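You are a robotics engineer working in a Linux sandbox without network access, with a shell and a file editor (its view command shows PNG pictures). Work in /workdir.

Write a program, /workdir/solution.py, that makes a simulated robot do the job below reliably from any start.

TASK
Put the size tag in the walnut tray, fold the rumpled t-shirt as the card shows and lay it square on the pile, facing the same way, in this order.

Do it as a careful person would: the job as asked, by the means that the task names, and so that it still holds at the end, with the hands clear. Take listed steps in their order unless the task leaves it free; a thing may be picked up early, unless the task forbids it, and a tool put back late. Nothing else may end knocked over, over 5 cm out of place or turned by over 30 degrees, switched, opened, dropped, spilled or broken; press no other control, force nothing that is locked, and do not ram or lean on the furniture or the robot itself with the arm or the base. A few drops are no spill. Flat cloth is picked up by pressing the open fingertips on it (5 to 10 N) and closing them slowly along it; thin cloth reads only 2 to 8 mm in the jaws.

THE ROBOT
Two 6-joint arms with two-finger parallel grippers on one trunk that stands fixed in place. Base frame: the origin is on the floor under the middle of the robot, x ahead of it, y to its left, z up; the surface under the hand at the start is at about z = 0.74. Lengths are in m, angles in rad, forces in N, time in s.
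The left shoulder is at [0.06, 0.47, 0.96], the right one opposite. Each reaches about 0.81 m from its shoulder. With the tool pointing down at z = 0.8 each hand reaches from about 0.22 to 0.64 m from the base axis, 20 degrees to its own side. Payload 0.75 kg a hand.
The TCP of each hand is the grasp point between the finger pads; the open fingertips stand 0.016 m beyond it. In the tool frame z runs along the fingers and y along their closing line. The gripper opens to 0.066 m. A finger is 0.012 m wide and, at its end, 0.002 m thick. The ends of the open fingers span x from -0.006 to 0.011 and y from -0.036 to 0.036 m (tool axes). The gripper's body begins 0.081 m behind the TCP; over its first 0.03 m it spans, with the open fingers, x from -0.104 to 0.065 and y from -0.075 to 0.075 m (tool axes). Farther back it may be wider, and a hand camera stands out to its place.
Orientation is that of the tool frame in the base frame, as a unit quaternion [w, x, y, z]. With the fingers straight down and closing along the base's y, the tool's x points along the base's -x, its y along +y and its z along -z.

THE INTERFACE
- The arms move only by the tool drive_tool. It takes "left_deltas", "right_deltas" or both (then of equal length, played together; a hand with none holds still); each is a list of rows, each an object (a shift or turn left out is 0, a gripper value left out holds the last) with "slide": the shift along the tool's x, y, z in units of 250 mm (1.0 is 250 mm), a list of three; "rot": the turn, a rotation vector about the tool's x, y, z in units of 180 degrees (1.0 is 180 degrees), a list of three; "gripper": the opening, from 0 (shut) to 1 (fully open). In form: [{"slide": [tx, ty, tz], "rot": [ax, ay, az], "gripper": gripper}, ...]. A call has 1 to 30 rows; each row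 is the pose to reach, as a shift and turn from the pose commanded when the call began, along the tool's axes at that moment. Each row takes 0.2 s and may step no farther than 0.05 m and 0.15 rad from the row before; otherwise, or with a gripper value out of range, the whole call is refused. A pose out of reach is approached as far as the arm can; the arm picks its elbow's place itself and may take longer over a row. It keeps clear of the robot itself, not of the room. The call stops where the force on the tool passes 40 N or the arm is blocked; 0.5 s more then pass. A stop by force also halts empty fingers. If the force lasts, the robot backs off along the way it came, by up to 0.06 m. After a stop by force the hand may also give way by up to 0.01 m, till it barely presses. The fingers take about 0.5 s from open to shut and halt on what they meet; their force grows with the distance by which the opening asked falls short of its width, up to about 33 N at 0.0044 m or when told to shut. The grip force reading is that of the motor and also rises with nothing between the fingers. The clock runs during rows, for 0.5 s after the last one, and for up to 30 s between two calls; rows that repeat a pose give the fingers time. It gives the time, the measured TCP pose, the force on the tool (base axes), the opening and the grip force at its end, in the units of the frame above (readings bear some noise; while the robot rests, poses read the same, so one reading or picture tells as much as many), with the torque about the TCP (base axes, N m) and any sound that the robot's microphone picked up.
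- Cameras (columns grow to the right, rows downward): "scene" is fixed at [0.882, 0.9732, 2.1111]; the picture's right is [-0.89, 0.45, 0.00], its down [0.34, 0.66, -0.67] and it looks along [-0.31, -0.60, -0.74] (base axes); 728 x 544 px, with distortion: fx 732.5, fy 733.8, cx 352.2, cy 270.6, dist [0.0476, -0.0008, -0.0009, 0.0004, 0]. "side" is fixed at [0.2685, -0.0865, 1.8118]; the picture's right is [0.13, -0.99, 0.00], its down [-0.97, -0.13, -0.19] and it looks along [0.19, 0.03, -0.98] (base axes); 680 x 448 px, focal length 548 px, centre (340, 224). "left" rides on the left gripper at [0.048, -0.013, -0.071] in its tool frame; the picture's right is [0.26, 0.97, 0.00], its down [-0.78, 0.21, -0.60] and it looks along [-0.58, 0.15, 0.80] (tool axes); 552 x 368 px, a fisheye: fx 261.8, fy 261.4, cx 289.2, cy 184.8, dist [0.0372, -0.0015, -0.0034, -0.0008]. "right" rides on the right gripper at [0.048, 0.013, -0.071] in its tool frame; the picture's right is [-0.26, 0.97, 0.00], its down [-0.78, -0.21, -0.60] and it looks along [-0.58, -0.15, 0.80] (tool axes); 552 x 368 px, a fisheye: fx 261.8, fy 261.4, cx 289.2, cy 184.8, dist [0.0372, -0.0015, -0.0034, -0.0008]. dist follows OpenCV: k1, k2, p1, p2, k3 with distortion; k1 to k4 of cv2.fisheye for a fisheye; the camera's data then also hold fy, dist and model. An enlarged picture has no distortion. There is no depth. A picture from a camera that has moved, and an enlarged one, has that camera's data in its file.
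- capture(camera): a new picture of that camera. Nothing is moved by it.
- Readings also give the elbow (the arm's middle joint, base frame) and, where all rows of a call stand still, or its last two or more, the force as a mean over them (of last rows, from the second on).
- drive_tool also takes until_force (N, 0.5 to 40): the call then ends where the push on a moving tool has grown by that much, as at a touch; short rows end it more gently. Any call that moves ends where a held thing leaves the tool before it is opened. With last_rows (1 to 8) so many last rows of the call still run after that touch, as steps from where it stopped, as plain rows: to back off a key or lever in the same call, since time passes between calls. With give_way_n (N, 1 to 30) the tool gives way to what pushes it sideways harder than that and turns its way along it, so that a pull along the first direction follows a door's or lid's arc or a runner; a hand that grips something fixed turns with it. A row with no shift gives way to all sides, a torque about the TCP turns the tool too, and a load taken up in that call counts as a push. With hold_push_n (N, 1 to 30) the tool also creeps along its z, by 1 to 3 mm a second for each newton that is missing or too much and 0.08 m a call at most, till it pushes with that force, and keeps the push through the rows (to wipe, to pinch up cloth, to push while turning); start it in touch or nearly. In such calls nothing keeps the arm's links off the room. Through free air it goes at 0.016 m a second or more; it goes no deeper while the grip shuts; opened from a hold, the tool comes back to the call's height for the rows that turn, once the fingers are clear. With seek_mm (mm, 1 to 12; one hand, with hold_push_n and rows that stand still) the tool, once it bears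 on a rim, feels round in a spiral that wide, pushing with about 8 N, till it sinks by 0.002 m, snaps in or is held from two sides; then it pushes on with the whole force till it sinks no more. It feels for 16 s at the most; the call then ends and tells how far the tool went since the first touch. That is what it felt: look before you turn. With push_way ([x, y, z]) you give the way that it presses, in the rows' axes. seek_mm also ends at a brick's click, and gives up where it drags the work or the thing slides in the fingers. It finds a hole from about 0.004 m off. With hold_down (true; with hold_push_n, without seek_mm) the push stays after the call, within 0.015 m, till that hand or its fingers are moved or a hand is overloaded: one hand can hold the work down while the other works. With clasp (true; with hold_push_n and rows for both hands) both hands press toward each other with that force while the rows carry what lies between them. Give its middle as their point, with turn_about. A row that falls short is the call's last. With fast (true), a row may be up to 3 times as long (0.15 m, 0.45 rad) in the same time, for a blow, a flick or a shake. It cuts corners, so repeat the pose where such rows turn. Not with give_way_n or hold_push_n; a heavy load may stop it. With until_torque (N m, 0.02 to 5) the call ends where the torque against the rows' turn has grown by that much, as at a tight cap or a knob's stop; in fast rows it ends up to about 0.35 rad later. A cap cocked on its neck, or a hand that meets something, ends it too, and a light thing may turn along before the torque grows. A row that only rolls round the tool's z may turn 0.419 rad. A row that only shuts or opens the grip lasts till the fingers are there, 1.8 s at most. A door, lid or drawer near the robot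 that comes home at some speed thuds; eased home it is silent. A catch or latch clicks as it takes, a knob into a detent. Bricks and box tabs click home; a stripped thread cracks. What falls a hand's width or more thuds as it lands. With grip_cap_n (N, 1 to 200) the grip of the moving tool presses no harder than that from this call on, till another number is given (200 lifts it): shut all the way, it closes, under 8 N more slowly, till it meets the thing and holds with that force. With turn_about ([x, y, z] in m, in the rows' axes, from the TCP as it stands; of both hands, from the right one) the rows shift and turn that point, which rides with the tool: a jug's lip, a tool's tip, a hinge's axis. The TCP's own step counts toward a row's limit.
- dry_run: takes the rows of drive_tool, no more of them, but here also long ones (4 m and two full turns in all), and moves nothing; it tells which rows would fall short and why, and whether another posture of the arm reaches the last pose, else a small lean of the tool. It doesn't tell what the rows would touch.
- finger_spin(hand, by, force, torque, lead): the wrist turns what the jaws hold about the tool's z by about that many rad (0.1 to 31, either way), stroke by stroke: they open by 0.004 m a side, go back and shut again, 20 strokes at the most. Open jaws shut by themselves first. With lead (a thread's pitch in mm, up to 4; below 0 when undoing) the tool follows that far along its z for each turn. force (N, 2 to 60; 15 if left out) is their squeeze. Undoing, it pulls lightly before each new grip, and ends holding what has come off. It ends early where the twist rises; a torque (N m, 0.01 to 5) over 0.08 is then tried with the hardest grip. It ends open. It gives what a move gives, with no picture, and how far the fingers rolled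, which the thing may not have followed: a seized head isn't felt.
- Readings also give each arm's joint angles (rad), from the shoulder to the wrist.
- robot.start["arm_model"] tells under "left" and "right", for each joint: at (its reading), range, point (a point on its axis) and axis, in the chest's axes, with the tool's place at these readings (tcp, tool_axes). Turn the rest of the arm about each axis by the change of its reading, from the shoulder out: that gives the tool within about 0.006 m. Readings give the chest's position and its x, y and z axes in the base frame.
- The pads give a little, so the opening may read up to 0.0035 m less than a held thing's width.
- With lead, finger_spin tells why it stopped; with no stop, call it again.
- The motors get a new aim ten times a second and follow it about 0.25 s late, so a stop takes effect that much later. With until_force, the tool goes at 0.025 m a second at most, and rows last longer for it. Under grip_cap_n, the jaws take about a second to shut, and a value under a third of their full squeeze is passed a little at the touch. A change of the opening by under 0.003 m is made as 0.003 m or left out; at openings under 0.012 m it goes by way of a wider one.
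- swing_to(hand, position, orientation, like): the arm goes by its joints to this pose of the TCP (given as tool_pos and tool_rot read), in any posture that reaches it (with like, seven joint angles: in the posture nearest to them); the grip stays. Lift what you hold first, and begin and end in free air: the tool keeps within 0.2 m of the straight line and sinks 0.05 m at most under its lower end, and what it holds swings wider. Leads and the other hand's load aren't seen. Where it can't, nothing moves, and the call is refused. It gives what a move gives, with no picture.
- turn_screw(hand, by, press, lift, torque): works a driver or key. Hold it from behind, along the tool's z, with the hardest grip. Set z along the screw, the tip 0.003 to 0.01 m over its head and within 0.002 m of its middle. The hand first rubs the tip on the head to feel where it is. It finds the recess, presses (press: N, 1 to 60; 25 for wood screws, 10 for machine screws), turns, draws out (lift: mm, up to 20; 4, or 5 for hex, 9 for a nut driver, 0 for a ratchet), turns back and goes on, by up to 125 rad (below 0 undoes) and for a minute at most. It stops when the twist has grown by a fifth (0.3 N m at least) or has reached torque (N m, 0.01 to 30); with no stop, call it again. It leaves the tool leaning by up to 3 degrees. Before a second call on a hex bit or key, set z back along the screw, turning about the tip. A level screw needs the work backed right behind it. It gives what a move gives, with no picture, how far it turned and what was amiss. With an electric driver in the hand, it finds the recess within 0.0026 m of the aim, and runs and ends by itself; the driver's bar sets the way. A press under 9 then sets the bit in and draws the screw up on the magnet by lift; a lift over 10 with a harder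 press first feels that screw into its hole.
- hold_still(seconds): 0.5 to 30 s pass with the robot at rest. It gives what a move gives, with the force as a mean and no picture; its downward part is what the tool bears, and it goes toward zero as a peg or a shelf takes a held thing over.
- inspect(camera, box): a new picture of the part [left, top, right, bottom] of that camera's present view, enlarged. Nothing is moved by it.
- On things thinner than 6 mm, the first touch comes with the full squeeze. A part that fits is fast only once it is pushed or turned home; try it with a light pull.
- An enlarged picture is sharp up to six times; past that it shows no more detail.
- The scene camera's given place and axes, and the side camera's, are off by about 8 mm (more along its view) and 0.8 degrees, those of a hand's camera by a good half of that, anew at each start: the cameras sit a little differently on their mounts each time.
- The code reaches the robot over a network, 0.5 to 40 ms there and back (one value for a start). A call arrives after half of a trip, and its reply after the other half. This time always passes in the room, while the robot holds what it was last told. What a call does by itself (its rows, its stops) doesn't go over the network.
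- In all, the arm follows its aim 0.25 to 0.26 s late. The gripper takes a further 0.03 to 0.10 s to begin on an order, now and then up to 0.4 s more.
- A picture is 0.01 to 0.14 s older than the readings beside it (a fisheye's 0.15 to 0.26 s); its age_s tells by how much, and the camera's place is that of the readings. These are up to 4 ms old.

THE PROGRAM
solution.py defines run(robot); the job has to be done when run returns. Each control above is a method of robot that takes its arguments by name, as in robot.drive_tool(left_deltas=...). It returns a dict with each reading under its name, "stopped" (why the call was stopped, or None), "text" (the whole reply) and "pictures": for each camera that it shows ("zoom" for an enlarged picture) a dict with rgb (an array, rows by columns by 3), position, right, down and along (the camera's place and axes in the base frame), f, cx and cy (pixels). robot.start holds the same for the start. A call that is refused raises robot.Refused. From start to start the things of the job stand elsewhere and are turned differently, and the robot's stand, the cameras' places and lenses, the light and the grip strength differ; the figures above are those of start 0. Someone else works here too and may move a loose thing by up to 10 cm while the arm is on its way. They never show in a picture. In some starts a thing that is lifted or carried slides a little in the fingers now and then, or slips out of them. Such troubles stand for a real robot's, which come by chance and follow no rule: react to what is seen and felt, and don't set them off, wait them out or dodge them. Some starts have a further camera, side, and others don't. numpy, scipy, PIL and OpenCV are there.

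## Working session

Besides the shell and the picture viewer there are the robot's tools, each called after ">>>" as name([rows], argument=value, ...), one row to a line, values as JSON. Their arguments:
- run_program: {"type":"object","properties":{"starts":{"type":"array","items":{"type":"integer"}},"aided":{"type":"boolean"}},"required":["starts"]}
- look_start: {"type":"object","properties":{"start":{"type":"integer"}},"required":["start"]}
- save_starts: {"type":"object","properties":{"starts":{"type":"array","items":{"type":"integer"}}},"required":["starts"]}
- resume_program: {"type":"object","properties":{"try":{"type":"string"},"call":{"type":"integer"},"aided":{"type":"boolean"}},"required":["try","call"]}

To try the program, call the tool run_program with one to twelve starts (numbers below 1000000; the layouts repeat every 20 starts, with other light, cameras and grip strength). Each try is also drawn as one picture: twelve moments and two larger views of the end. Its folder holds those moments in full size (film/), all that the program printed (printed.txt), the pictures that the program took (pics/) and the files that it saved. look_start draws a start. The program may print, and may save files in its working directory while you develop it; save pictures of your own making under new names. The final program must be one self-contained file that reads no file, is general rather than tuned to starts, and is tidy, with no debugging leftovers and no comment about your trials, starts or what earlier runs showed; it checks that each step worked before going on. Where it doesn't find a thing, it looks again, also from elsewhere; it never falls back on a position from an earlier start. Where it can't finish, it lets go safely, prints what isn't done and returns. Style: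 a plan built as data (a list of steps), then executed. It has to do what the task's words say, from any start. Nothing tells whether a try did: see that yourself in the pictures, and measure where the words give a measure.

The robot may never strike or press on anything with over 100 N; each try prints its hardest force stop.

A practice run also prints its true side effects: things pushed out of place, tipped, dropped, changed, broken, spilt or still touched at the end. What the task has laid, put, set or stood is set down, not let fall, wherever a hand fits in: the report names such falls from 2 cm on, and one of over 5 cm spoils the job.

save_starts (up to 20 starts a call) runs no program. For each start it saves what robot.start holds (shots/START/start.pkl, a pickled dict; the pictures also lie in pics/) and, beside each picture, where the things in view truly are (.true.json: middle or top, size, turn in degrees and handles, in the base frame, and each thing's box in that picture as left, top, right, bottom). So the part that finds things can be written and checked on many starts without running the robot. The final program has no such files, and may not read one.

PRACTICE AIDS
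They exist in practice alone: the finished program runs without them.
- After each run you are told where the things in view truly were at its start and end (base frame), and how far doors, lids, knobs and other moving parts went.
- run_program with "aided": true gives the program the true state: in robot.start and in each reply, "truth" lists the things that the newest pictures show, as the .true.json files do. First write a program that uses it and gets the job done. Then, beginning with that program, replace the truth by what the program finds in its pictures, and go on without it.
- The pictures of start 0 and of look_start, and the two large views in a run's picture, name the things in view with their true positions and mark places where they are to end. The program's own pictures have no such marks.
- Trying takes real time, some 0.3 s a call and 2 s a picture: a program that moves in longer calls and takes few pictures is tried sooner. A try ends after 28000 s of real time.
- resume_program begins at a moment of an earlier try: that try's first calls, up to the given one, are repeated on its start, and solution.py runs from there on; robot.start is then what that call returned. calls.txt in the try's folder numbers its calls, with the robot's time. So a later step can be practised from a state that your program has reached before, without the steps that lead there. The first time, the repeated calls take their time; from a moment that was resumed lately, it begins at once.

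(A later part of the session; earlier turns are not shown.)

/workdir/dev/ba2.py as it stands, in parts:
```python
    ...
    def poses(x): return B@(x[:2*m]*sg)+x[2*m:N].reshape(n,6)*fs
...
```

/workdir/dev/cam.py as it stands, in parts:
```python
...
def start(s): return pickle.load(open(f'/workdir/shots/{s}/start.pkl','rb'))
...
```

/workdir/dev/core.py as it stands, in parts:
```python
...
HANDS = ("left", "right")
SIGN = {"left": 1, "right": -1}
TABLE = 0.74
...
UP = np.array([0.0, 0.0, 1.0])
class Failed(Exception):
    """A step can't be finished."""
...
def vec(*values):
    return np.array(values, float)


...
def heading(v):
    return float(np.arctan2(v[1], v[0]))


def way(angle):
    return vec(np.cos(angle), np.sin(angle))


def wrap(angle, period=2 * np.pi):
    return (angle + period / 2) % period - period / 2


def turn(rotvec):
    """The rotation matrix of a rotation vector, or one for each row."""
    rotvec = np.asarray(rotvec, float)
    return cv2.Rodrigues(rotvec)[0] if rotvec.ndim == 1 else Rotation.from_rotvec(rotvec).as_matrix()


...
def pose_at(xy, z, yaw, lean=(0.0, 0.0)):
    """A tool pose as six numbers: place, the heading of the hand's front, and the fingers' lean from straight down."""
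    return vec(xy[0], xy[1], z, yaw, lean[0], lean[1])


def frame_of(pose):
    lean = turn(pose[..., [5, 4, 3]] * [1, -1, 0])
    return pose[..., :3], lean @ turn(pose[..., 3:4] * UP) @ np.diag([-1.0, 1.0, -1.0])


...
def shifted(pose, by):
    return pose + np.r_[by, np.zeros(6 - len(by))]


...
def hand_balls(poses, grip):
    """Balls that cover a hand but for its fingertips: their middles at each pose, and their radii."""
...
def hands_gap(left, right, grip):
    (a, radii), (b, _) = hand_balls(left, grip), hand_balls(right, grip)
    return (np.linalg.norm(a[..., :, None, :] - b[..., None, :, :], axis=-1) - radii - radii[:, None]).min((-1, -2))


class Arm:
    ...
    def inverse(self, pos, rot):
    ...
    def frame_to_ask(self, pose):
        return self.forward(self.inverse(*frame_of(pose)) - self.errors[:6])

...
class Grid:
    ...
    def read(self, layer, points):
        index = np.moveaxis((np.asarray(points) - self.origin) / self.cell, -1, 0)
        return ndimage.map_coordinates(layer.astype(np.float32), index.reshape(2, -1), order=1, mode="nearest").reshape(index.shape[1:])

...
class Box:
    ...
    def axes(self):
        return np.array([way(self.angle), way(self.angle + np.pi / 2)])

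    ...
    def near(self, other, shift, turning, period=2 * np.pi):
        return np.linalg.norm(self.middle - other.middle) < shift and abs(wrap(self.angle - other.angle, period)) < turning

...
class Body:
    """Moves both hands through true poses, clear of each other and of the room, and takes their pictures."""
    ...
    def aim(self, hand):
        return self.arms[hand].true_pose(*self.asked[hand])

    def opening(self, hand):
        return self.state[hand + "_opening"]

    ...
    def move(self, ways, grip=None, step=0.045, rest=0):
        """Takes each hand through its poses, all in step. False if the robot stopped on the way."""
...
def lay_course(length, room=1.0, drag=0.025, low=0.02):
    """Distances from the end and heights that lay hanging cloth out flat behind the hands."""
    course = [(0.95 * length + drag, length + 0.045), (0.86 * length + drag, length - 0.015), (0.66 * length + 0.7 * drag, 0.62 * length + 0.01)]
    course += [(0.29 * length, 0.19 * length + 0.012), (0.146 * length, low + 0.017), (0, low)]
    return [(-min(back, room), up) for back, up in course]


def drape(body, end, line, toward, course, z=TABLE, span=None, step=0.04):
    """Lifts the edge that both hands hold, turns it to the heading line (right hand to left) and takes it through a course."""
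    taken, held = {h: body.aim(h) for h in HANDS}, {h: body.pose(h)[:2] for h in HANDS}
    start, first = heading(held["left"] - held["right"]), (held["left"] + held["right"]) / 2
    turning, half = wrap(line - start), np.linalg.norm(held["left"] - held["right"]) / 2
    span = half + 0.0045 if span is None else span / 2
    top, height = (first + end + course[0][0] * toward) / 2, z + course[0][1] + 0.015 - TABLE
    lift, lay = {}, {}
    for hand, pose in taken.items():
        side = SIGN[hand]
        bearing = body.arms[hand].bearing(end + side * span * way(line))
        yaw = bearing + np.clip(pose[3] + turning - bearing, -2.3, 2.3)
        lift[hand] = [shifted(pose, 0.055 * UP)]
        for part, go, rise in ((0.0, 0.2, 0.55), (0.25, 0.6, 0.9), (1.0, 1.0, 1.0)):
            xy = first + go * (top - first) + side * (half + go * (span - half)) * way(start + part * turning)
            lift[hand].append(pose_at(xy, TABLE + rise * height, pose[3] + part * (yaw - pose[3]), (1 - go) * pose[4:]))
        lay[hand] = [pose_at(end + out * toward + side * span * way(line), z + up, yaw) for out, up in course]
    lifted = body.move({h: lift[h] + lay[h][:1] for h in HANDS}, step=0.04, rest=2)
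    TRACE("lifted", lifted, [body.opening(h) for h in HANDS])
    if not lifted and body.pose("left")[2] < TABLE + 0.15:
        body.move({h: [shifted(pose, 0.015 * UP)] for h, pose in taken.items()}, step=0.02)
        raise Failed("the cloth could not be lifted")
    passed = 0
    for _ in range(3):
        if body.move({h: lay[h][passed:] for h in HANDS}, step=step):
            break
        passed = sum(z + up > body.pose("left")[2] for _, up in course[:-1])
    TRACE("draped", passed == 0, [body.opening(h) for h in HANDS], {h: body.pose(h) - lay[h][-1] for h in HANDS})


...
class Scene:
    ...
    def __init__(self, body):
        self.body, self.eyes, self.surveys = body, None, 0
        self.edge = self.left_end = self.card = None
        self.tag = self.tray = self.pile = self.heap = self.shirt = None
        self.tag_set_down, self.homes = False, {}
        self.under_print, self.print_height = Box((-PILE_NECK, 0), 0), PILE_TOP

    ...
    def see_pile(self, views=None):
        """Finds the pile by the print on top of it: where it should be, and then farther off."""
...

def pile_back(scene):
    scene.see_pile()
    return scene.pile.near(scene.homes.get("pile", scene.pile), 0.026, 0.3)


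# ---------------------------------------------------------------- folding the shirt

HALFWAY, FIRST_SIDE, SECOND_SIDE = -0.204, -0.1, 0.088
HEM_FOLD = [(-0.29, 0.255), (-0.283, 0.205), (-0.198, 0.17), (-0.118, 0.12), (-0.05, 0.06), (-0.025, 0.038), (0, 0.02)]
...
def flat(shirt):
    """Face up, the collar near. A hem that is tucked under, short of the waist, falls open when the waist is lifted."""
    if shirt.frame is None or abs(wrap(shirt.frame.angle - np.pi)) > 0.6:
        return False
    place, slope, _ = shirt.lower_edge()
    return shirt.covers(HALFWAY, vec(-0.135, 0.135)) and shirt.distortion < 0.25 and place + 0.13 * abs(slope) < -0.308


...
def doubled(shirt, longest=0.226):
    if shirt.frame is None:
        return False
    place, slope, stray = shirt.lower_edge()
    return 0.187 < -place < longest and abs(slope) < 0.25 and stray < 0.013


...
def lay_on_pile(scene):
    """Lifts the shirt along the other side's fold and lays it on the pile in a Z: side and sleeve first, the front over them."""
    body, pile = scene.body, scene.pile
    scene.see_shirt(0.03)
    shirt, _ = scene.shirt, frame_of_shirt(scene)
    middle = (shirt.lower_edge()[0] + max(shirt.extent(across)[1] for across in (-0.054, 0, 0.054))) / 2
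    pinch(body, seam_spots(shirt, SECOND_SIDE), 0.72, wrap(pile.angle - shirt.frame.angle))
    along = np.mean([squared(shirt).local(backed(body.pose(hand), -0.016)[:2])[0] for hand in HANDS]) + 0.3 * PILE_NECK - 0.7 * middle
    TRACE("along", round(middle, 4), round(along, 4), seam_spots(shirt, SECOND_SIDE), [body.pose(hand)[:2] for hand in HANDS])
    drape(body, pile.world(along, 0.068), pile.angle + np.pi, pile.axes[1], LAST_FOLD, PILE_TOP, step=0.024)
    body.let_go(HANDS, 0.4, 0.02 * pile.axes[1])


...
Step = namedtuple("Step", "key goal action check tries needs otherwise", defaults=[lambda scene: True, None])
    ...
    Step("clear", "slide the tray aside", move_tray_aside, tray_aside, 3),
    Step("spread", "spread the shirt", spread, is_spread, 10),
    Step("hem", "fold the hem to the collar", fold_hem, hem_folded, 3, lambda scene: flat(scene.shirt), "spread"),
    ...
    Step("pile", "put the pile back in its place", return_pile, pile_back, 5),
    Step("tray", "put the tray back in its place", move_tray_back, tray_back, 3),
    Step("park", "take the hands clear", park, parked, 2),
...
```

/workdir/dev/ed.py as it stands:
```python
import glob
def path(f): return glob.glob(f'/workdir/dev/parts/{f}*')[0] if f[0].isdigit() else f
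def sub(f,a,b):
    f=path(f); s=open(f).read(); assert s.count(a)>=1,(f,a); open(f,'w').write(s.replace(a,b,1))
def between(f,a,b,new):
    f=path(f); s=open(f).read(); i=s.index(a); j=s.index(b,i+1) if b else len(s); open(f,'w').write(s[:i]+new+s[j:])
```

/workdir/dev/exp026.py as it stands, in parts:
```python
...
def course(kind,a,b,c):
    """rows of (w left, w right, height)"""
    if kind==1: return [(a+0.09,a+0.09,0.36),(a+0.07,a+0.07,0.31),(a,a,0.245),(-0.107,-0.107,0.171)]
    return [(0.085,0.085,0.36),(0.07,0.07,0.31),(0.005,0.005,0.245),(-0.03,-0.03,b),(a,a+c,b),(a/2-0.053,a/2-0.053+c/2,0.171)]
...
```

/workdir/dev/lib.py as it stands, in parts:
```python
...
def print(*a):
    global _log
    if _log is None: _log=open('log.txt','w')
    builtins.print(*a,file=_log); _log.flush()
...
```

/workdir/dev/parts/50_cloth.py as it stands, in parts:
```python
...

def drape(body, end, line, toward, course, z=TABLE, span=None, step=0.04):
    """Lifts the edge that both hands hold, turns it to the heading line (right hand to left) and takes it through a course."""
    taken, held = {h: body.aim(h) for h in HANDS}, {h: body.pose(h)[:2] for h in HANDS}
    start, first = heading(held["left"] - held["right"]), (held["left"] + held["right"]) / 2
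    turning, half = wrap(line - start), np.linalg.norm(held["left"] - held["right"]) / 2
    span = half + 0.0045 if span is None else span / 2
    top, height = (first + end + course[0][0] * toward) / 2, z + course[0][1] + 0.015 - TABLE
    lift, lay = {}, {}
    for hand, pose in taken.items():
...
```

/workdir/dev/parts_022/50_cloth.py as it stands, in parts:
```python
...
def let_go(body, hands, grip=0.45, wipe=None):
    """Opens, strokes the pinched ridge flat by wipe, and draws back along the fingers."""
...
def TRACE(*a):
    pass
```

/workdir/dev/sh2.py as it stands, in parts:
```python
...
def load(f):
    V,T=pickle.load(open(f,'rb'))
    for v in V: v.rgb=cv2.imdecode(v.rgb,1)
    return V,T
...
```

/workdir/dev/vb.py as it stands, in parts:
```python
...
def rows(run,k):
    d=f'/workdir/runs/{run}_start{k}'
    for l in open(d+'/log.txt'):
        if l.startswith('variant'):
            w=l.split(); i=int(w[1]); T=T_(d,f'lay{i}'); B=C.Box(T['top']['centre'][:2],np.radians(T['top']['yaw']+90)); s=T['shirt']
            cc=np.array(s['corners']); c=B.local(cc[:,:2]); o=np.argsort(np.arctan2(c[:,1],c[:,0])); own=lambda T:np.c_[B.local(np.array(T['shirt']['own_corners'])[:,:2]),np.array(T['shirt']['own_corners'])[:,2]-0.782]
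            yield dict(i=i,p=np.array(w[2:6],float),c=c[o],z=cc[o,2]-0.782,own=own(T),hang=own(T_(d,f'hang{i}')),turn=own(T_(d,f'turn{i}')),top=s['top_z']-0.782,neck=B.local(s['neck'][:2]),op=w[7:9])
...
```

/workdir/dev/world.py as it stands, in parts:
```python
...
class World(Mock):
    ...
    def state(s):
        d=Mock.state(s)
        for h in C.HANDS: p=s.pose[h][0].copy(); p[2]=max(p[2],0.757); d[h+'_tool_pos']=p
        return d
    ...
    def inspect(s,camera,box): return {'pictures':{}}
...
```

View /workdir/runs/029_start210/film.png

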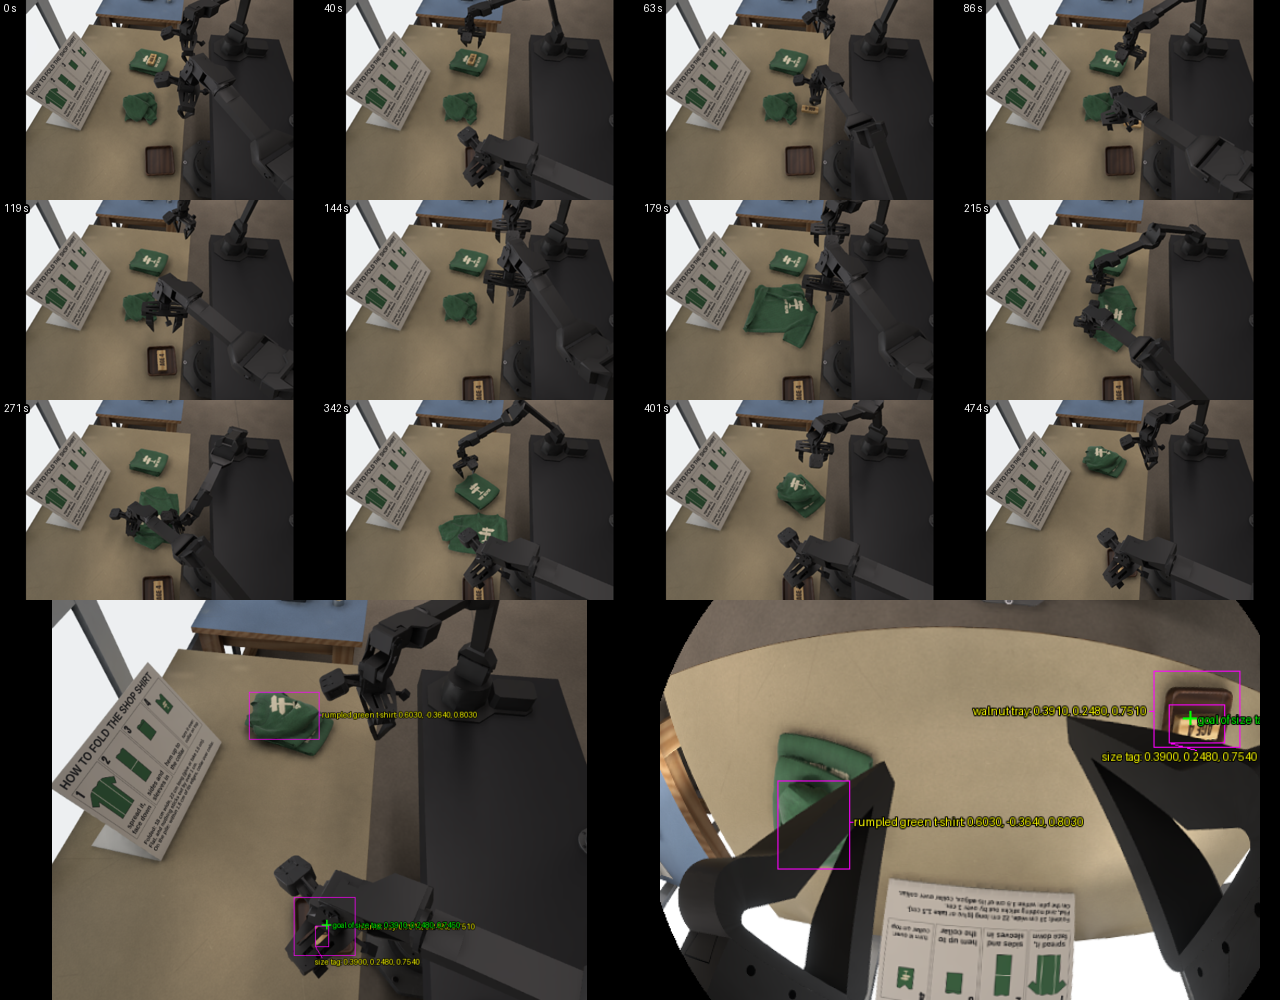

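```bash
cd /workdir/runs; for r in 021_start28 022_start7 023_start103 023_start114 026_start157; do echo == $r; grep -E "^step|^pinch|left the tool|^lifted|^draped" $r/log.txt | grep -B4 -A2 "left the tool" | cut -c1-200; done; cd /workdir/dev; python3 - <<'E'
import pickle,glob,os
# the pile's top shirt before and after each lay
import numpy as np
for d in sorted(glob.glob('/workdir/runs/02[6-9]_start*')):
    F=sorted(glob.glob(d+'/v*_lay.pkl'))
    if len(F)<2: continue
    a,b=[pickle.load(open(f,'rb'))[1] for f in (F[0],F[-1])]
    m=np.subtract(b['top']['centre'],a['top']['centre'])[:2]*1000
    if np.abs(m).max()>3: print(d[-12:],m.round(),b['top']['yaw']-a['top']['yaw'],a['top']['centre'],a['top']['yaw'])
E
```

```text
== 021_start28
pinch 36.8 {'left': (0.0055, array([ 0.0012, -0.0032,  0.0023])), 'right': (0.0073, array([-0.0005,  0.0053,  0.0035]))}
pinch 62.2 {'left': (0.0022, array([-0.0001, -0.0033,  0.0014])), 'right': (0.0013, array([0.0046, 0.003 , 0.0065]))}
  STOPPED drive_tool 75.2 stopped in row 21 (right hand): the held thing left the tool; the commanded pose is now the measured one
draped False [0.0021, 0.0] {'left': array([ 0.0078,  0.0001, -0.0002, -0.0003,  0.0055, -0.2982]), 'right': array([ 0.0052, -0.001 , -0.001 , -0.0042,  0.0023,  0.2996])}
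pinch 95.9 {'left': (0.0031, array([ 0.0013, -0.005 ,  0.0049])), 'right': (0.0047, array([0.0007, 0.0029, 0.004 ]))}
== 022_start7
pinch 40.3 {'left': (0.0031, array([ 0.0018, -0.0022,  0.0018])), 'right': (0.0044, array([0.0002, 0.0036, 0.0032]))}
draped True [0.0031, 0.0037] {'left': array([-0.0066, -0.0088,  0.0007, -0.0126,  0.0988, -0.0147]), 'right': array([-0.0024,  0.0074,  0.0019,  0.0029,  0.2922,  0.0134])}
pinch 70.5 {'left': (0.0041, array([ 0.0028, -0.0033,  0.0022])), 'right': (0.0041, array([0.0024, 0.0028, 0.0033]))}
  STOPPED drive_tool 73.1 stopped in row 4 (right hand): the held thing left the tool; the commanded pose is now the measured one
draped False [0.0037, 0.0] {'left': array([ 0.0756, -0.0092,  0.0825,  0.0212, -0.0129, -0.2495]), 'right': array([ 0.0771, -0.019 ,  0.0808,  0.0232, -0.011 ,  0.2472])}
pinch 93.3 {'left': (0.0027, array([ 0.0014, -0.0022,  0.0002])), 'right': (0.0031, array([0.0016, 0.0012, 0.0024]))}
== 023_start103
pinch 115.2 {'left': (0.0031, array([-0.0047, -0.0019,  0.002 ])), 'right': (0.0026, array([-0.0068,  0.0018,  0.003 ]))}
draped True [0.0029, 0.0024] {'left': array([ 0.002 , -0.0023, -0.0015, -0.0025,  0.2317, -0.0713]), 'right': array([-0.0047,  0.0028, -0.0016,  0.0004,  0.5274,  0.246 ])}
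step hem 131.2
pinch 142.4 {'left': (0.0022, array([ 0.0014, -0.0008,  0.003 ])), 'right': (0.0017, array([0.0021, 0.0017, 0.002 ]))}
  STOPPED drive_tool 144.3 stopped in row 4 (left hand): the held thing left the tool; the commanded pose is now the measured one
draped False [0.001, 0.0017] {'left': array([-0.0516, -0.0272,  0.0715,  0.1915, -0.0262,  0.0208]), 'right': array([-0.0054, -0.0205,  0.0672,  0.1914, -0.0646,  0.1146])}
step spread 156.3
== 023_start114
pinch 197.4 {'left': (0.0035, array([ 0.0079, -0.0028,  0.0046])), 'right': (0.0035, array([0.0046, 0.0029, 0.004 ]))}
draped True [0.0026, 0.0029] {'left': array([ 0.0082, -0.0035,  0.0032,  0.0036,  0.0096, -0.374 ]), 'right': array([ 0.0055,  0.0052,  0.0017, -0.0023,  0.0112,  0.3667])}
step spread 216.9
pinch 227.9 {'left': (0.0048, array([ 0.0034, -0.0021,  0.0028])), 'right': (0.0032, array([0.0032, 0.0031, 0.0023]))}
  STOPPED drive_tool 230.3 stopped in row 4 (right hand): the held thing left the tool; the commanded pose is now the measured one
draped False [0.0042, 0.001] {'left': array([ 0.0039, -0.0015,  0.0857,  0.0461, -0.0105, -0.0638]), 'right': array([ 0.0139, -0.0042,  0.0794,  0.0449, -0.0146,  0.0615])}
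step spread 241.3
== 026_start157
pinch 240.5 {'left': (0.0029, array([ 0.0053, -0.0019,  0.0048])), 'right': (0.0034, array([0.0029, 0.003 , 0.0028]))}
draped True [0.0025, 0.0025] {'left': array([ 0.0058, -0.0018,  0.0017,  0.0095,  0.0072, -0.0691]), 'right': array([ 0.0059, -0.0004, -0.0009, -0.0037,  0.0051,  0.0549])}
step spread 258.9
pinch 268.8 {'left': (0.0061, array([ 0.0032, -0.0053,  0.004 ])), 'right': (0.003, array([0.0051, 0.0056, 0.0055]))}
  STOPPED drive_tool 272.9 stopped in row 15 (right hand): the held thing left the tool; the commanded pose is now the measured one
draped False [0.005, 0.0] {'left': array([-0.3825,  0.0028,  0.4194, -0.0014, -0.0125,  0.0123]), 'right': array([-0.3808,  0.01  ,  0.4209, -0.001 , -0.0121, -0.0149])}
step spread 286.9
--
draped True [0.0022, 0.0025] {'left': array([ 0.0071,  0.0014, -0.0002,  0.006 ,  0.0012,  0.001 ]), 'right': array([ 0.0093, -0.0004, -0.0013, -0.0114,  0.0007,  0.0004])}
step hem 354.3
pinch 365.1 {'left': (0.0, array([-0.0002, -0.0026,  0.0024])), 'right': (0.0051, array([0.0023, 0.0001, 0.0021]))}
pinch 375.1 {'left': (0.0019, array([-0.0012, -0.0034,  0.0029]))}
  STOPPED drive_tool 377.0 stopped in row 4 (left hand): the held thing left the tool; the commanded pose is now the measured one
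draped False [0.0004, 0.0019] {'left': array([-0.1024,  0.0154,  0.0936,  0.0974, -0.0283,  0.0252]), 'right': array([-0.0733,  0.0163,  0.0907,  0.0974, -0.0278, -0.0224])}
step spread 391.3
026_start142 [1. 7.] -5.0 [0.398, -0.121, 0.771] -100.0
029_start210 [ 31. -38.] -11.0 [0.433, -0.105, 0.771] -125.0
```

```bash
cd /workdir/dev; grep -h "would meet" /workdir/runs/02*/log.txt | cut -c1-200; grep -l "would meet" /workdir/runs/02*/log.txt | tr '\n' ' '; sed -n 123,170p parts/10_geometry.py; cat > /tmp/lf.py <<'E'
import numpy as np, core as C, pickle, time
from core import *
np.set_printoptions(precision=3,suppress=True,linewidth=200)
class R: start=pickle.load(open('/workdir/shots/9/start.pkl','rb'))
b=Body(R)
P={'left': np.array([ 0.5557,  0.1002,  0.7569, -0.038 ,  0.1999, -0.0076]), 'right': np.array([0.4028, 0.0944, 0.7564, 0.3156, 0.6084, 0.1986])}
for h in HANDS: b.asked[h]=b.arms[h].frame_to_ask(P[h]); b.grips[h]=0
b.pose=b.aim; b.opening=lambda h:0.005
def drive(rows,grip):
    for r in rows: print(r['left'],r['right'],round(float(hands_gap(r['left'],r['right'],0)),3))
    raise SystemExit
b._drive=drive
drape(b,vec(0.317,0.142),np.pi/2,vec(-1,0),lay_course(0.3,0.283,0.03,0.024))
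E
PYTHONPATH=.:$PYTHONPATH python3 /tmp/lf.py
```

```text
  note 139.3 ['left hand out of reach, approached as far as the arm can: row 16 (row 16: the arm would meet the other arm; short by 0.015 m and 0.087 rad)']
  note 68.9 ['right hand out of reach, approached as far as the arm can: row 7 (row 7: the arm would meet the other arm; short by 0.012 m and 0.035 rad)']
  note 97.2 ['right hand out of reach, approached as far as the arm can: row 3 (row 3: the arm would meet the other arm; short by 0.033 m and 0.0 rad)']
  note 97.8 ['left hand out of reach, approached as far as the arm can: row 13 (row 13: the arm would meet the other arm; short by 0.02 m and 0.087 rad)']
  note 100.6 ['left hand out of reach, approached as far as the arm can: row 4 (row 4: the arm would meet the other arm; short by 0.009 m and 0.0 rad)']
  note 102.3 ['right hand out of reach, approached as far as the arm can: row 1 (row 1: the arm would meet the other arm; short by 0.008 m and 0.0 rad)']
  note 104.1 ['right hand out of reach, approached as far as the arm can: row 3 (row 3: the arm would meet the other arm; short by 0.035 m and 0.07 rad)']
  note 298.6 ["right hand out of reach, approached as far as the arm can: row 2 (row 2: the arm would meet the robot's body; short by 0.01 m and 0.0 rad)"]
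  note 299.3 ["right hand out of reach, approached as far as the arm can: row 1 (row 1: the arm would meet the robot's body; short by 0.035 m and 0.0 rad)"]
  note 479.5 ['right hand out of reach, approached as far as the arm can: row 1 (row 1: the arm would meet the other arm; short by 0.008 m and 0.0 rad)']
  note 147.6 ['right hand out of reach, approached as far as the arm can: row 5 (row 5: the arm would meet the other arm; short by 0.025 m and 0.035 rad)']
/workdir/runs/020_start27/log.txt /workdir/runs/021_start27/log.txt /workdir/runs/021_start28/log.txt /workdir/runs/021_start8/log.txt /workdir/runs/021_start9/log.txt /workdir/runs/027_start164/log.txt /workdir/runs/028_start185/log.txt /workdir/runs/029_start209/log.txt class Arm:
    """One arm's kinematics, with the errors of its joint readings and of its camera's mount."""

    UPPER, FORE, HAND = 0.30594, 0.3, 0.2

    def __init__(self, hand):
        self.shoulder = vec(0.06, 0.47 * SIGN[hand], 0.96)
        self.errors = np.zeros(12)

    def bearing(self, pos):
        return heading(pos[:2] - self.shoulder[:2])

    def forward(self, q):
        waist = turn(UP * q[0])
        upper = waist @ turn([0, q[1], 0])
        fore = upper @ turn([0, q[2], 0])
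        rot = fore @ turn(UP * q[3]) @ turn([0, q[4], 0]) @ turn(UP * q[5])
        return self.shoulder + self.UPPER * upper[:, 2] + self.FORE * fore[:, 2] + self.HAND * rot[:, 2], rot

    def inverse(self, pos, rot):
        x, y, z = (pos - self.HAND * rot[..., 2] - self.shoulder).T
        span = np.minimum(np.sqrt(x * x + y * y + z * z), self.UPPER + self.FORE - 1e-6)
        inner = np.arccos((span**2 + self.UPPER**2 - self.FORE**2) / (2 * span * self.UPPER))
        bend = np.arccos((span**2 - self.UPPER**2 - self.FORE**2) / (2 * self.UPPER * self.FORE))
        waist, upper = np.arctan2(y, x), np.arctan2(np.hypot(x, y), z) - inner
        m = (turn(np.multiply.outer(-upper - bend, (0, 1, 0))) @ turn(np.multiply.outer(-waist, UP)) @ rot).T
        pitch = np.arccos(np.clip(m[2, 2], -1, 1))
        return np.array([waist, upper, bend, np.arctan2(m[2, 1], m[2, 0]), pitch, np.arctan2(m[1, 2], -m[0, 2])]).T

    def true_pose(self, pos, rot):
        pose = pose_of(*self.forward(self.inverse(pos, rot) + self.errors[:6]))
        pose[3] = self.bearing(pose) + wrap(pose[3] - self.bearing(pose))
        return pose

    def frame_to_ask(self, pose):
        return self.forward(self.inverse(*frame_of(pose)) - self.errors[:6])

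    def reaches(self, poses):
        q = (self.inverse(*frame_of(poses)) - self.errors[:6]).T
        return (q[1] < 1.375) & (q[2] > 0.34) & (abs(q[3]) < 2.0) & (0.25 < q[4]) & (q[4] < 2.12) & (abs(q[5]) < 2.9)

    def camera(self, view, errors=None):
        """The true place and axes (as rows) of the hand camera that took a view."""
        errors = self.errors if errors is None else errors
        pos, rot = self.forward(view.joints + errors[:6])
        return pos + rot @ (view.mount_place + errors[9:]), view.mount_axes @ (rot @ turn(errors[6:9])).T


[ 0.556  0.1    0.784 -0.038  0.2   -0.008] [0.403 0.094 0.784 0.316 0.608 0.199] 0.053
[ 0.556  0.1    0.812 -0.038  0.2   -0.008] [0.403 0.094 0.811 0.316 0.608 0.199] 0.053
[ 0.559  0.101  0.843 -0.038  0.19  -0.007] [0.406 0.096 0.843 0.316 0.578 0.189] 0.051
[ 0.562  0.102  0.875 -0.038  0.24  -0.007] [0.408 0.097 0.875 0.316 0.548 0.179] 0.039
[ 0.565  0.104  0.906 -0.038  0.23  -0.066] [0.411 0.098 0.906 0.316 0.517 0.229] 0.04
[ 0.569  0.105  0.938 -0.038  0.28  -0.126] [0.414 0.099 0.938 0.316 0.487 0.279] 0.032
[ 0.573  0.114  0.969  0.058  0.32  -0.125] [0.421 0.094 0.969 0.411 0.606 0.259] 0.039
[ 0.578  0.124  1.001  0.154  0.36  -0.125] [0.429 0.089 1.001 0.507 0.545 0.359] 0.037
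[ 0.583  0.133  1.032  0.249  0.4   -0.184] [0.436 0.083 1.032 0.603 0.484 0.459] 0.049
[ 0.588  0.143  1.064  0.345  0.44  -0.243] [0.443 0.078 1.064 0.699 0.543 0.499] 0.07
[ 0.583  0.149  1.068  0.46   0.372 -0.303] [0.453 0.074 1.068 0.814 0.579 0.491] 0.08
[ 0.578  0.155  1.071  0.575  0.424 -0.182] [0.462 0.07  1.071 0.929 0.435 0.604] 0.066
[ 0.573  0.16   1.075  0.69   0.356 -0.242] [0.472 0.066 1.075 1.044 0.59  0.536] 0.072
[ 0.569  0.166  1.078  0.805  0.408 -0.122] [0.482 0.062 1.078 1.159 0.626 0.528] 0.064
[ 0.564  0.172  1.082  0.92   0.34  -0.182] [0.491 0.058 1.082 1.274 0.662 0.52 ] 0.064
[ 0.559  0.178  1.086  1.035  0.272 -0.241] [0.501 0.055 1.086 1.389 0.637 0.572] 0.071
[ 0.554  0.183  1.089  1.15   0.324 -0.121] [0.511 0.051 1.089 1.504 0.673 0.564] 0.064
[ 0.549  0.189  1.093  1.265  0.316 -0.121] [0.52  0.047 1.093 1.619 0.649 0.616] 0.07
[ 0.544  0.195  1.096  1.38   0.248 -0.18 ] [0.53  0.043 1.096 1.734 0.684 0.608] 0.079
[ 0.54   0.201  1.1    1.495  0.18  -0.24 ] [0.54  0.039 1.1   1.848 0.6   0.72 ] 0.102
[ 0.57   0.212  1.092  1.495  0.3   -0.18 ] [0.57  0.05  1.092 1.848 0.78  0.78 ] 0.101
[ 0.6    0.223  1.085  1.495  0.36  -0.24 ] [0.6   0.061 1.085 1.848 0.9   0.9  ] 0.116
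[ 0.6    0.223  1.085  1.495  0.36  -0.24 ] [0.6   0.061 1.085 1.848 0.9   0.9  ] 0.116
[ 0.6    0.223  1.085  1.495  0.36  -0.24 ] [0.6   0.061 1.085 1.848 0.9   0.9  ] 0.116
```

```bash
cd /workdir/dev; cat > /tmp/lf.py <<'E'
import numpy as np, core as C, pickle, time, glob, re, inspect, sys
from core import *
from numpy import array
np.set_printoptions(precision=0,suppress=True,linewidth=200)
class R: start=pickle.load(open('/workdir/shots/9/start.pkl','rb'))
def balls(b,h,p):
    a=b.arms[h]; pos,rot=frame_of(p); q=a.inverse(pos,rot); up=turn(UP*q[0])@turn([0,q[1],0]); el=a.shoulder+a.UPPER*up[:,2]; wr=pos-a.HAND*rot[:,2]
    m,r=hand_balls(p,0); f=np.linspace(0,1,12)[:,None]
    return np.vstack([m,el+f*(wr-el)]),np.r_[r,np.full(12,0.035)]
def gap(b,r):
    (a,ra),(c,rc)=balls(b,'left',r['left']),balls(b,'right',r['right']); D=np.linalg.norm(a[:,None]-c[None],axis=2)-ra[:,None]-rc; return D.min(),np.unravel_index(D.argmin(),D.shape)
src=inspect.getsource(C.drape)
for name,rep in (('now','((0.0, 0.2, 0.55), (0.25, 0.6, 0.9), (1.0, 1.0, 1.0))'),('early','((0.15, 0.2, 0.55), (0.45, 0.6, 0.9), (1.0, 1.0, 1.0))')):
  exec(src.replace('((0.0, 0.2, 0.55), (0.25, 0.6, 0.9), (1.0, 1.0, 1.0))',rep),C.__dict__); print(name)
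  for d in sorted(glob.glob('/workdir/runs/029_start*')):
    L=open(d+'/log.txt').read().split('\n'); i=[k for k,l in enumerate(L) if l.startswith('step side')][0]; P=eval(L[i+1][6:]); edge=float([l for l in L if l.startswith('survey')][0].split()[1])
    b=Body(R)
    for h in HANDS: b.asked[h]=b.arms[h].frame_to_ask(P[h]); b.grips[h]=0
    b.pose=b.aim; b.opening=lambda h:0.005
    def drive(rows,grip):
        G=[gap(b,r) for r in rows[:12]]; g=np.array([x[0] for x in G]); print(d[-3:],g*1000,[int(v) for v in G[g.argmin()][1]]); raise StopIteration
    b._drive=drive; x=max(0.285,edge+0.02)
    try: C.drape(b,vec(x,0.142),np.pi/2,vec(-1,0),lay_course(0.3,0.6-x,0.03,0.024))
    except StopIteration: pass
E
PYTHONPATH=.:$PYTHONPATH python3 /tmp/lf.py
```

```text
now
200 [66. 62. 52. 40. 34. 49. 50. 52. 72. 67. 74. 69.] [18, 10]
201 [81. 81. 74. 63. 52. 44. 57. 64. 58. 76. 78. 73.] [18, 10]
202 [73. 73. 67. 57. 51. 45. 56. 60. 72. 83. 84. 75.] [18, 10]
204 [59. 56. 48. 37. 42. 35. 44. 58. 65. 66. 74. 60.] [19, 10]
205 [53. 53. 48. 43. 36. 39. 52. 55. 60. 57. 64. 66.] [18, 10]
208 [51. 50. 43. 38. 42. 41. 39. 58. 50. 74. 57. 66.] [19, 10]
209 [41. 38. 31. 21. 27. 30. 33. 37. 49. 70. 80. 66.] [19, 10]
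210 [55. 52. 42. 32. 36. 43. 44. 60. 69. 66. 74. 62.] [18, 10]
213 [49. 49. 47. 43. 36. 41. 50. 53. 65. 56. 66. 60.] [19, 10]
216 [61. 57. 50. 39. 45. 40. 50. 60. 52. 67. 59. 68.] [19, 10]
217 [59. 59. 52. 43. 38. 34. 50. 54. 63. 59. 74. 62.] [19, 10]
219 [47. 43. 34. 26. 33. 40. 43. 44. 56. 83. 65. 72.] [19, 10]
early
200 [66. 62. 56. 49. 43. 54. 50. 62. 58. 61. 75. 76.] [18, 10]
201 [81. 81. 77. 70. 63. 56. 55. 57. 60. 71. 80. 77.] [18, 10]
202 [73. 73. 70. 64. 58. 58. 59. 62. 76. 82. 82. 80.] [18, 10]
204 [59. 56. 51. 46. 38. 49. 44. 56. 59. 65. 71. 69.] [19, 10]
205 [53. 53. 50. 47. 46. 40. 45. 48. 55. 68. 69. 64.] [19, 10]
208 [51. 50. 46. 42. 41. 48. 49. 47. 59. 73. 67. 66.] [19, 10]
209 [41. 38. 35. 30. 25. 35. 38. 48. 58. 59. 78. 72.] [19, 10]
210 [55. 52. 46. 40. 35. 44. 48. 53. 58. 67. 75. 75.] [19, 10]
213 [49. 49. 46. 44. 43. 42. 42. 43. 57. 65. 66. 61.] [9, 10]
216 [61. 57. 53. 48. 41. 52. 46. 59. 61. 72. 72. 67.] [19, 10]
217 [59. 59. 56. 51. 46. 44. 50. 52. 57. 74. 65. 66.] [19, 10]
219 [47. 43. 39. 34. 30. 29. 43. 43. 63. 70. 69. 75.] [20, 10]
```

```bash
cd /workdir/dev; sed -i "s/for name,rep in (.*):$/for name,rep in (('a','((0.25, 0.2, 0.55), (0.55, 0.6, 0.9), (1.0, 1.0, 1.0))'),('b','((0.25, 0.0, 0.55), (0.55, 0.5, 0.9), (1.0, 1.0, 1.0))')):/" /tmp/lf.py; PYTHONPATH=.:$PYTHONPATH python3 /tmp/lf.py | grep -E "^(a|b|209|219|210|213)"; grep -h "stopped in row" /workdir/runs/029*/log.txt | cut -c1-330
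```

```text
a
209 [41. 38. 37. 35. 34. 32. 46. 49. 57. 63. 76. 79.] [20, 10]
210 [55. 52. 49. 46. 44. 42. 53. 50. 60. 65. 77. 70.] [19, 10]
213 [49. 49. 45. 42. 40. 41. 34. 47. 53. 63. 65. 64.] [9, 10]
219 [47. 43. 41. 40. 37. 41. 48. 50. 60. 70. 69. 68.] [20, 10]
b
209 [41. 38. 39. 41. 43. 46. 38. 46. 53. 56. 64. 70.] [20, 10]
210 [55. 52. 52. 54. 55. 58. 49. 49. 56. 63. 71. 70.] [19, 10]
213 [49. 49. 48. 47. 47. 48. 41. 42. 44. 58. 58. 60.] [9, 10]
219 [47. 43. 44. 45. 46. 48. 41. 48. 50. 54. 64. 61.] [20, 10]
  STOPPED drive_tool 113.5 stopped in row 1 (left hand): the force on the tool passed its limit at 40 N (the readings are from after the stop); the commanded pose is now the measured one
  STOPPED drive_tool 394.9 stopped in row 3 (right hand): the force on the tool passed its limit at 40 N (the readings are from after the stop); the commanded pose is now the measured one
  STOPPED drive_tool 98.8 stopped in row 19 (right hand): the force on the tool passed its limit at 40 N (the readings are from after the stop); the commanded pose is now the measured one
  STOPPED drive_tool 180.0 stopped in row 19 (right hand): the force on the tool passed its limit at 40 N (the readings are from after the stop); the commanded pose is now the measured one
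  STOPPED drive_tool 181.3 stopped in row 4 (right hand): the force on the tool passed its limit at 40 N (the readings are from after the stop); the commanded pose is now the measured one
  STOPPED drive_tool 381.2 stopped in row 6 (left hand): the held thing left the tool; the commanded pose is now the measured one
```

```bash
cd /workdir/dev; cp -r parts parts_029; python3 - <<'E'
from ed import *
between('50','def drape(',None,'''def nearest(body, ways):
    """At which of its poses the left hand is, or nearly."""
    return int(np.linalg.norm(np.array(ways["left"])[:, :3] - body.pose("left")[:3], axis=1).argmin())


def carry(body, ways, step, rest=0):
    """Takes cloth through poses with both hands, going on after a stop. False as soon as a hand has lost it."""
    while ways["left"]:
        passed = len(ways["left"]) if body.move(ways, step=step, rest=rest) else nearest(body, ways) + 1
        TRACE("carried", passed, len(ways["left"]), [body.opening(h) for h in HANDS], {h: body.pose(h) - ways[h][-1] for h in HANDS})
        if "left the tool" in str(body.state["stopped"]) or min(body.opening(hand) for hand in HANDS) < 0.0007:
            return False
        ways = {hand: poses[passed:] for hand, poses in ways.items()}
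    return True


def drape(body, end, line, toward, course, z=TABLE, span=None, step=0.04):
    """Lifts the edge that both hands hold, turns it to the heading line (right hand to left) and takes it through a course."""
    taken, held = {h: body.aim(h) for h in HANDS}, {h: body.pose(h)[:2] for h in HANDS}
    start, first = heading(held["left"] - held["right"]), (held["left"] + held["right"]) / 2
    turning, half = wrap(line - start), np.linalg.norm(held["left"] - held["right"]) / 2
    span = half + 0.0045 if span is None else span / 2
    top, height = (first + end + course[0][0] * toward) / 2, z + course[0][1] + 0.015 - TABLE
    lift, lay = {}, {}
    for hand, pose in taken.items():
        side = SIGN[hand]
        bearing = body.arms[hand].bearing(end + side * span * way(line))
        yaw = bearing + np.clip(pose[3] + turning - bearing, -2.3, 2.3)
        lay[hand] = [pose_at(end + out * toward + side * span * way(line), z + up, yaw) for out, up in course]
        lift[hand] = [shifted(pose, 0.025 * UP), shifted(pose, 0.055 * UP)]
        for part, go, rise in ((0.25, 0.2, 0.55), (0.55, 0.6, 0.9), (1.0, 1.0, 1.0)):
            xy = first + go * (top - first) + side * (half + go * (span - half)) * way(start + part * turning)
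            lift[hand].append(pose_at(xy, TABLE + rise * height, pose[3] + part * (yaw - pose[3]), (1 - go) * pose[4:]))
        lift[hand].append(lay[hand][0])
    if not carry(body, lift, 0.04, rest=2):
        passed = {hand: lift[hand][: max(nearest(body, lift), 1)] for hand in HANDS}
    elif not carry(body, lay, step) and nearest(body, lay) < len(course) - 1:
        passed = {hand: lift[hand] + lay[hand][: nearest(body, lay)] for hand in HANDS}
    else:
        return
    body.move({hand: poses[::-1] for hand, poses in passed.items()})
    raise Failed("the cloth slipped out of the fingers and was put back")


''')
sub('70','-0.204, -0.1, 0.088','-0.204, -0.095, 0.094')
sub('70','''    body.let_go(HANDS, 0.4, 0.02 * pile.axes[1])
''','''    scene.laid = True
    body.let_go(HANDS, 0.4, 0.02 * pile.axes[1])
''')
sub('55','self.tag_set_down, self.homes = False, {}','self.tag_set_down, self.laid, self.homes = False, False, {}')
between('60','def pile_back',None,'''def pile_back(scene):
    if "pile" in scene.homes:
        scene.see_pile()
    return scene.pile.near(scene.homes.get("pile", scene.pile), 0.026, 0.3)


''')
between('80','    Step("spread"','    Step("tray"','''    Step("room", "keep the pile out of the way", return_pile, pile_back, 6),
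    Step("spread", "spread the shirt", spread, is_spread, 12),
    Step("hem", "fold the hem to the collar", fold_hem, hem_folded, 4, lambda scene: flat(scene.shirt), "spread"),
    Step("side", "fold one side and sleeve in", fold_side, side_folded, 4, lambda scene: doubled(scene.shirt), "spread"),
    Step("fetch", "bring the pile within reach of both hands", fetch_pile, pile_fetched, 8),
    Step("lay", "fold the other side in and lay the shirt on the pile", lay_on_pile, lambda scene: scene.laid, 3, side_folded, "room"),
    Step("square", "have the shirt lie square on the pile", lambda scene: None, lies_square, 1),
    Step("pile", "put the pile back in its place", return_pile, pile_back, 6),
''')
E
python3 build.py; tail -c 300 parts/50_cloth.py | cat -A | tail -5; cat build.py; sed -n 1,60p dig.py
```

```text
        return$
    body.move({hand: poses[::-1] for hand, poses in passed.items()})$
    raise Failed("the cloth slipped out of the fingers and was put back")$
$
$
import glob,re,sys
src=''.join(open(f).read() for f in sorted(glob.glob('/workdir/dev/parts/*.py')))
open('/workdir/dev/core.py','w').write(src.rstrip('\n')+'\n')
lines=[l for l in src.split('\n') if not l.lstrip().startswith('TRACE(') and not l.endswith('# DEV')]
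out=re.sub(r'\n\n\n+(    )',r'\n\n\1','\n'.join(lines)); out=re.sub(r'\n{4,}','\n\n\n',out).rstrip('\n')+'\n'
compile(out,'final','exec'); open('/workdir/dev/final.py','w').write(out)
import sys,re
def clean(l):
    l=l.replace('array','').replace('np.float64','').replace('np.float32','').replace(', [0. 0.]','').replace(', [0.208 0.18 ]','').replace(', [0.09 0.04]','').replace(', [0.13 0.13]','')
    l=re.sub(r'-?\d*\.\d{4,}(e-?\d+)?',lambda m:'%.3f'%float(m[0]),l); l=re.sub(r"[()\[\]{}',:]|Box|Shirt",' ',l); return re.sub(r'\s+',' ',re.sub(r'(?<!\d)0\.','.',l)).strip()
def digest(r,steps):
    out=[]; st=None
    for l in open(f'/workdir/runs/{r}/log.txt'):
        if l.startswith('step'): st=l.split()[1]
        if steps and st not in steps: continue
        if l.startswith('step'): out.append(f'\n {st}@{float(l.split()[2]):.0f}')
        elif l.startswith('result'): out.append('OK' if 'True' in l else 'FAIL')
        elif l.startswith('pinch'): out.append('p'+'/'.join(str(round(float(v)*1000,1)) for v in re.findall(r"': \(([\d.]+),",l)))
        elif l.startswith('draped'): out.append('d'+('' if 'True' in l else '!')+'/'.join(str(round(float(v)*1000,1)) for v in re.search(r'\[(.*?)\]',l)[1].split(',')))
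        elif l.startswith('see'):
            a,t=l.split('| truth')
            if 'own' in t: t='top '+re.search(r'top ([\d.]+)',t)[1]
            out.append(clean(a[4:]+'T '+t.replace('yaw','').replace('tilt 0','')))
        elif l.startswith('tag score'): out.append('s'+l.split()[-1])
        elif l.startswith(('  note','  STOP')): out.append('<'+l.strip()[:120]+'>')
        elif l.startswith('push '): out.append(clean(l.split('goal')[0]))
        elif l.startswith(('press','poses','corners','real')): pass
        else: out.append(clean(l))
    print(r,' '.join(out))
if __name__=='__main__':
    for k in sys.argv[3:]: digest(f'{sys.argv[1]}_start{k}',[] if sys.argv[2]=='all' else sys.argv[2].split(','))
```

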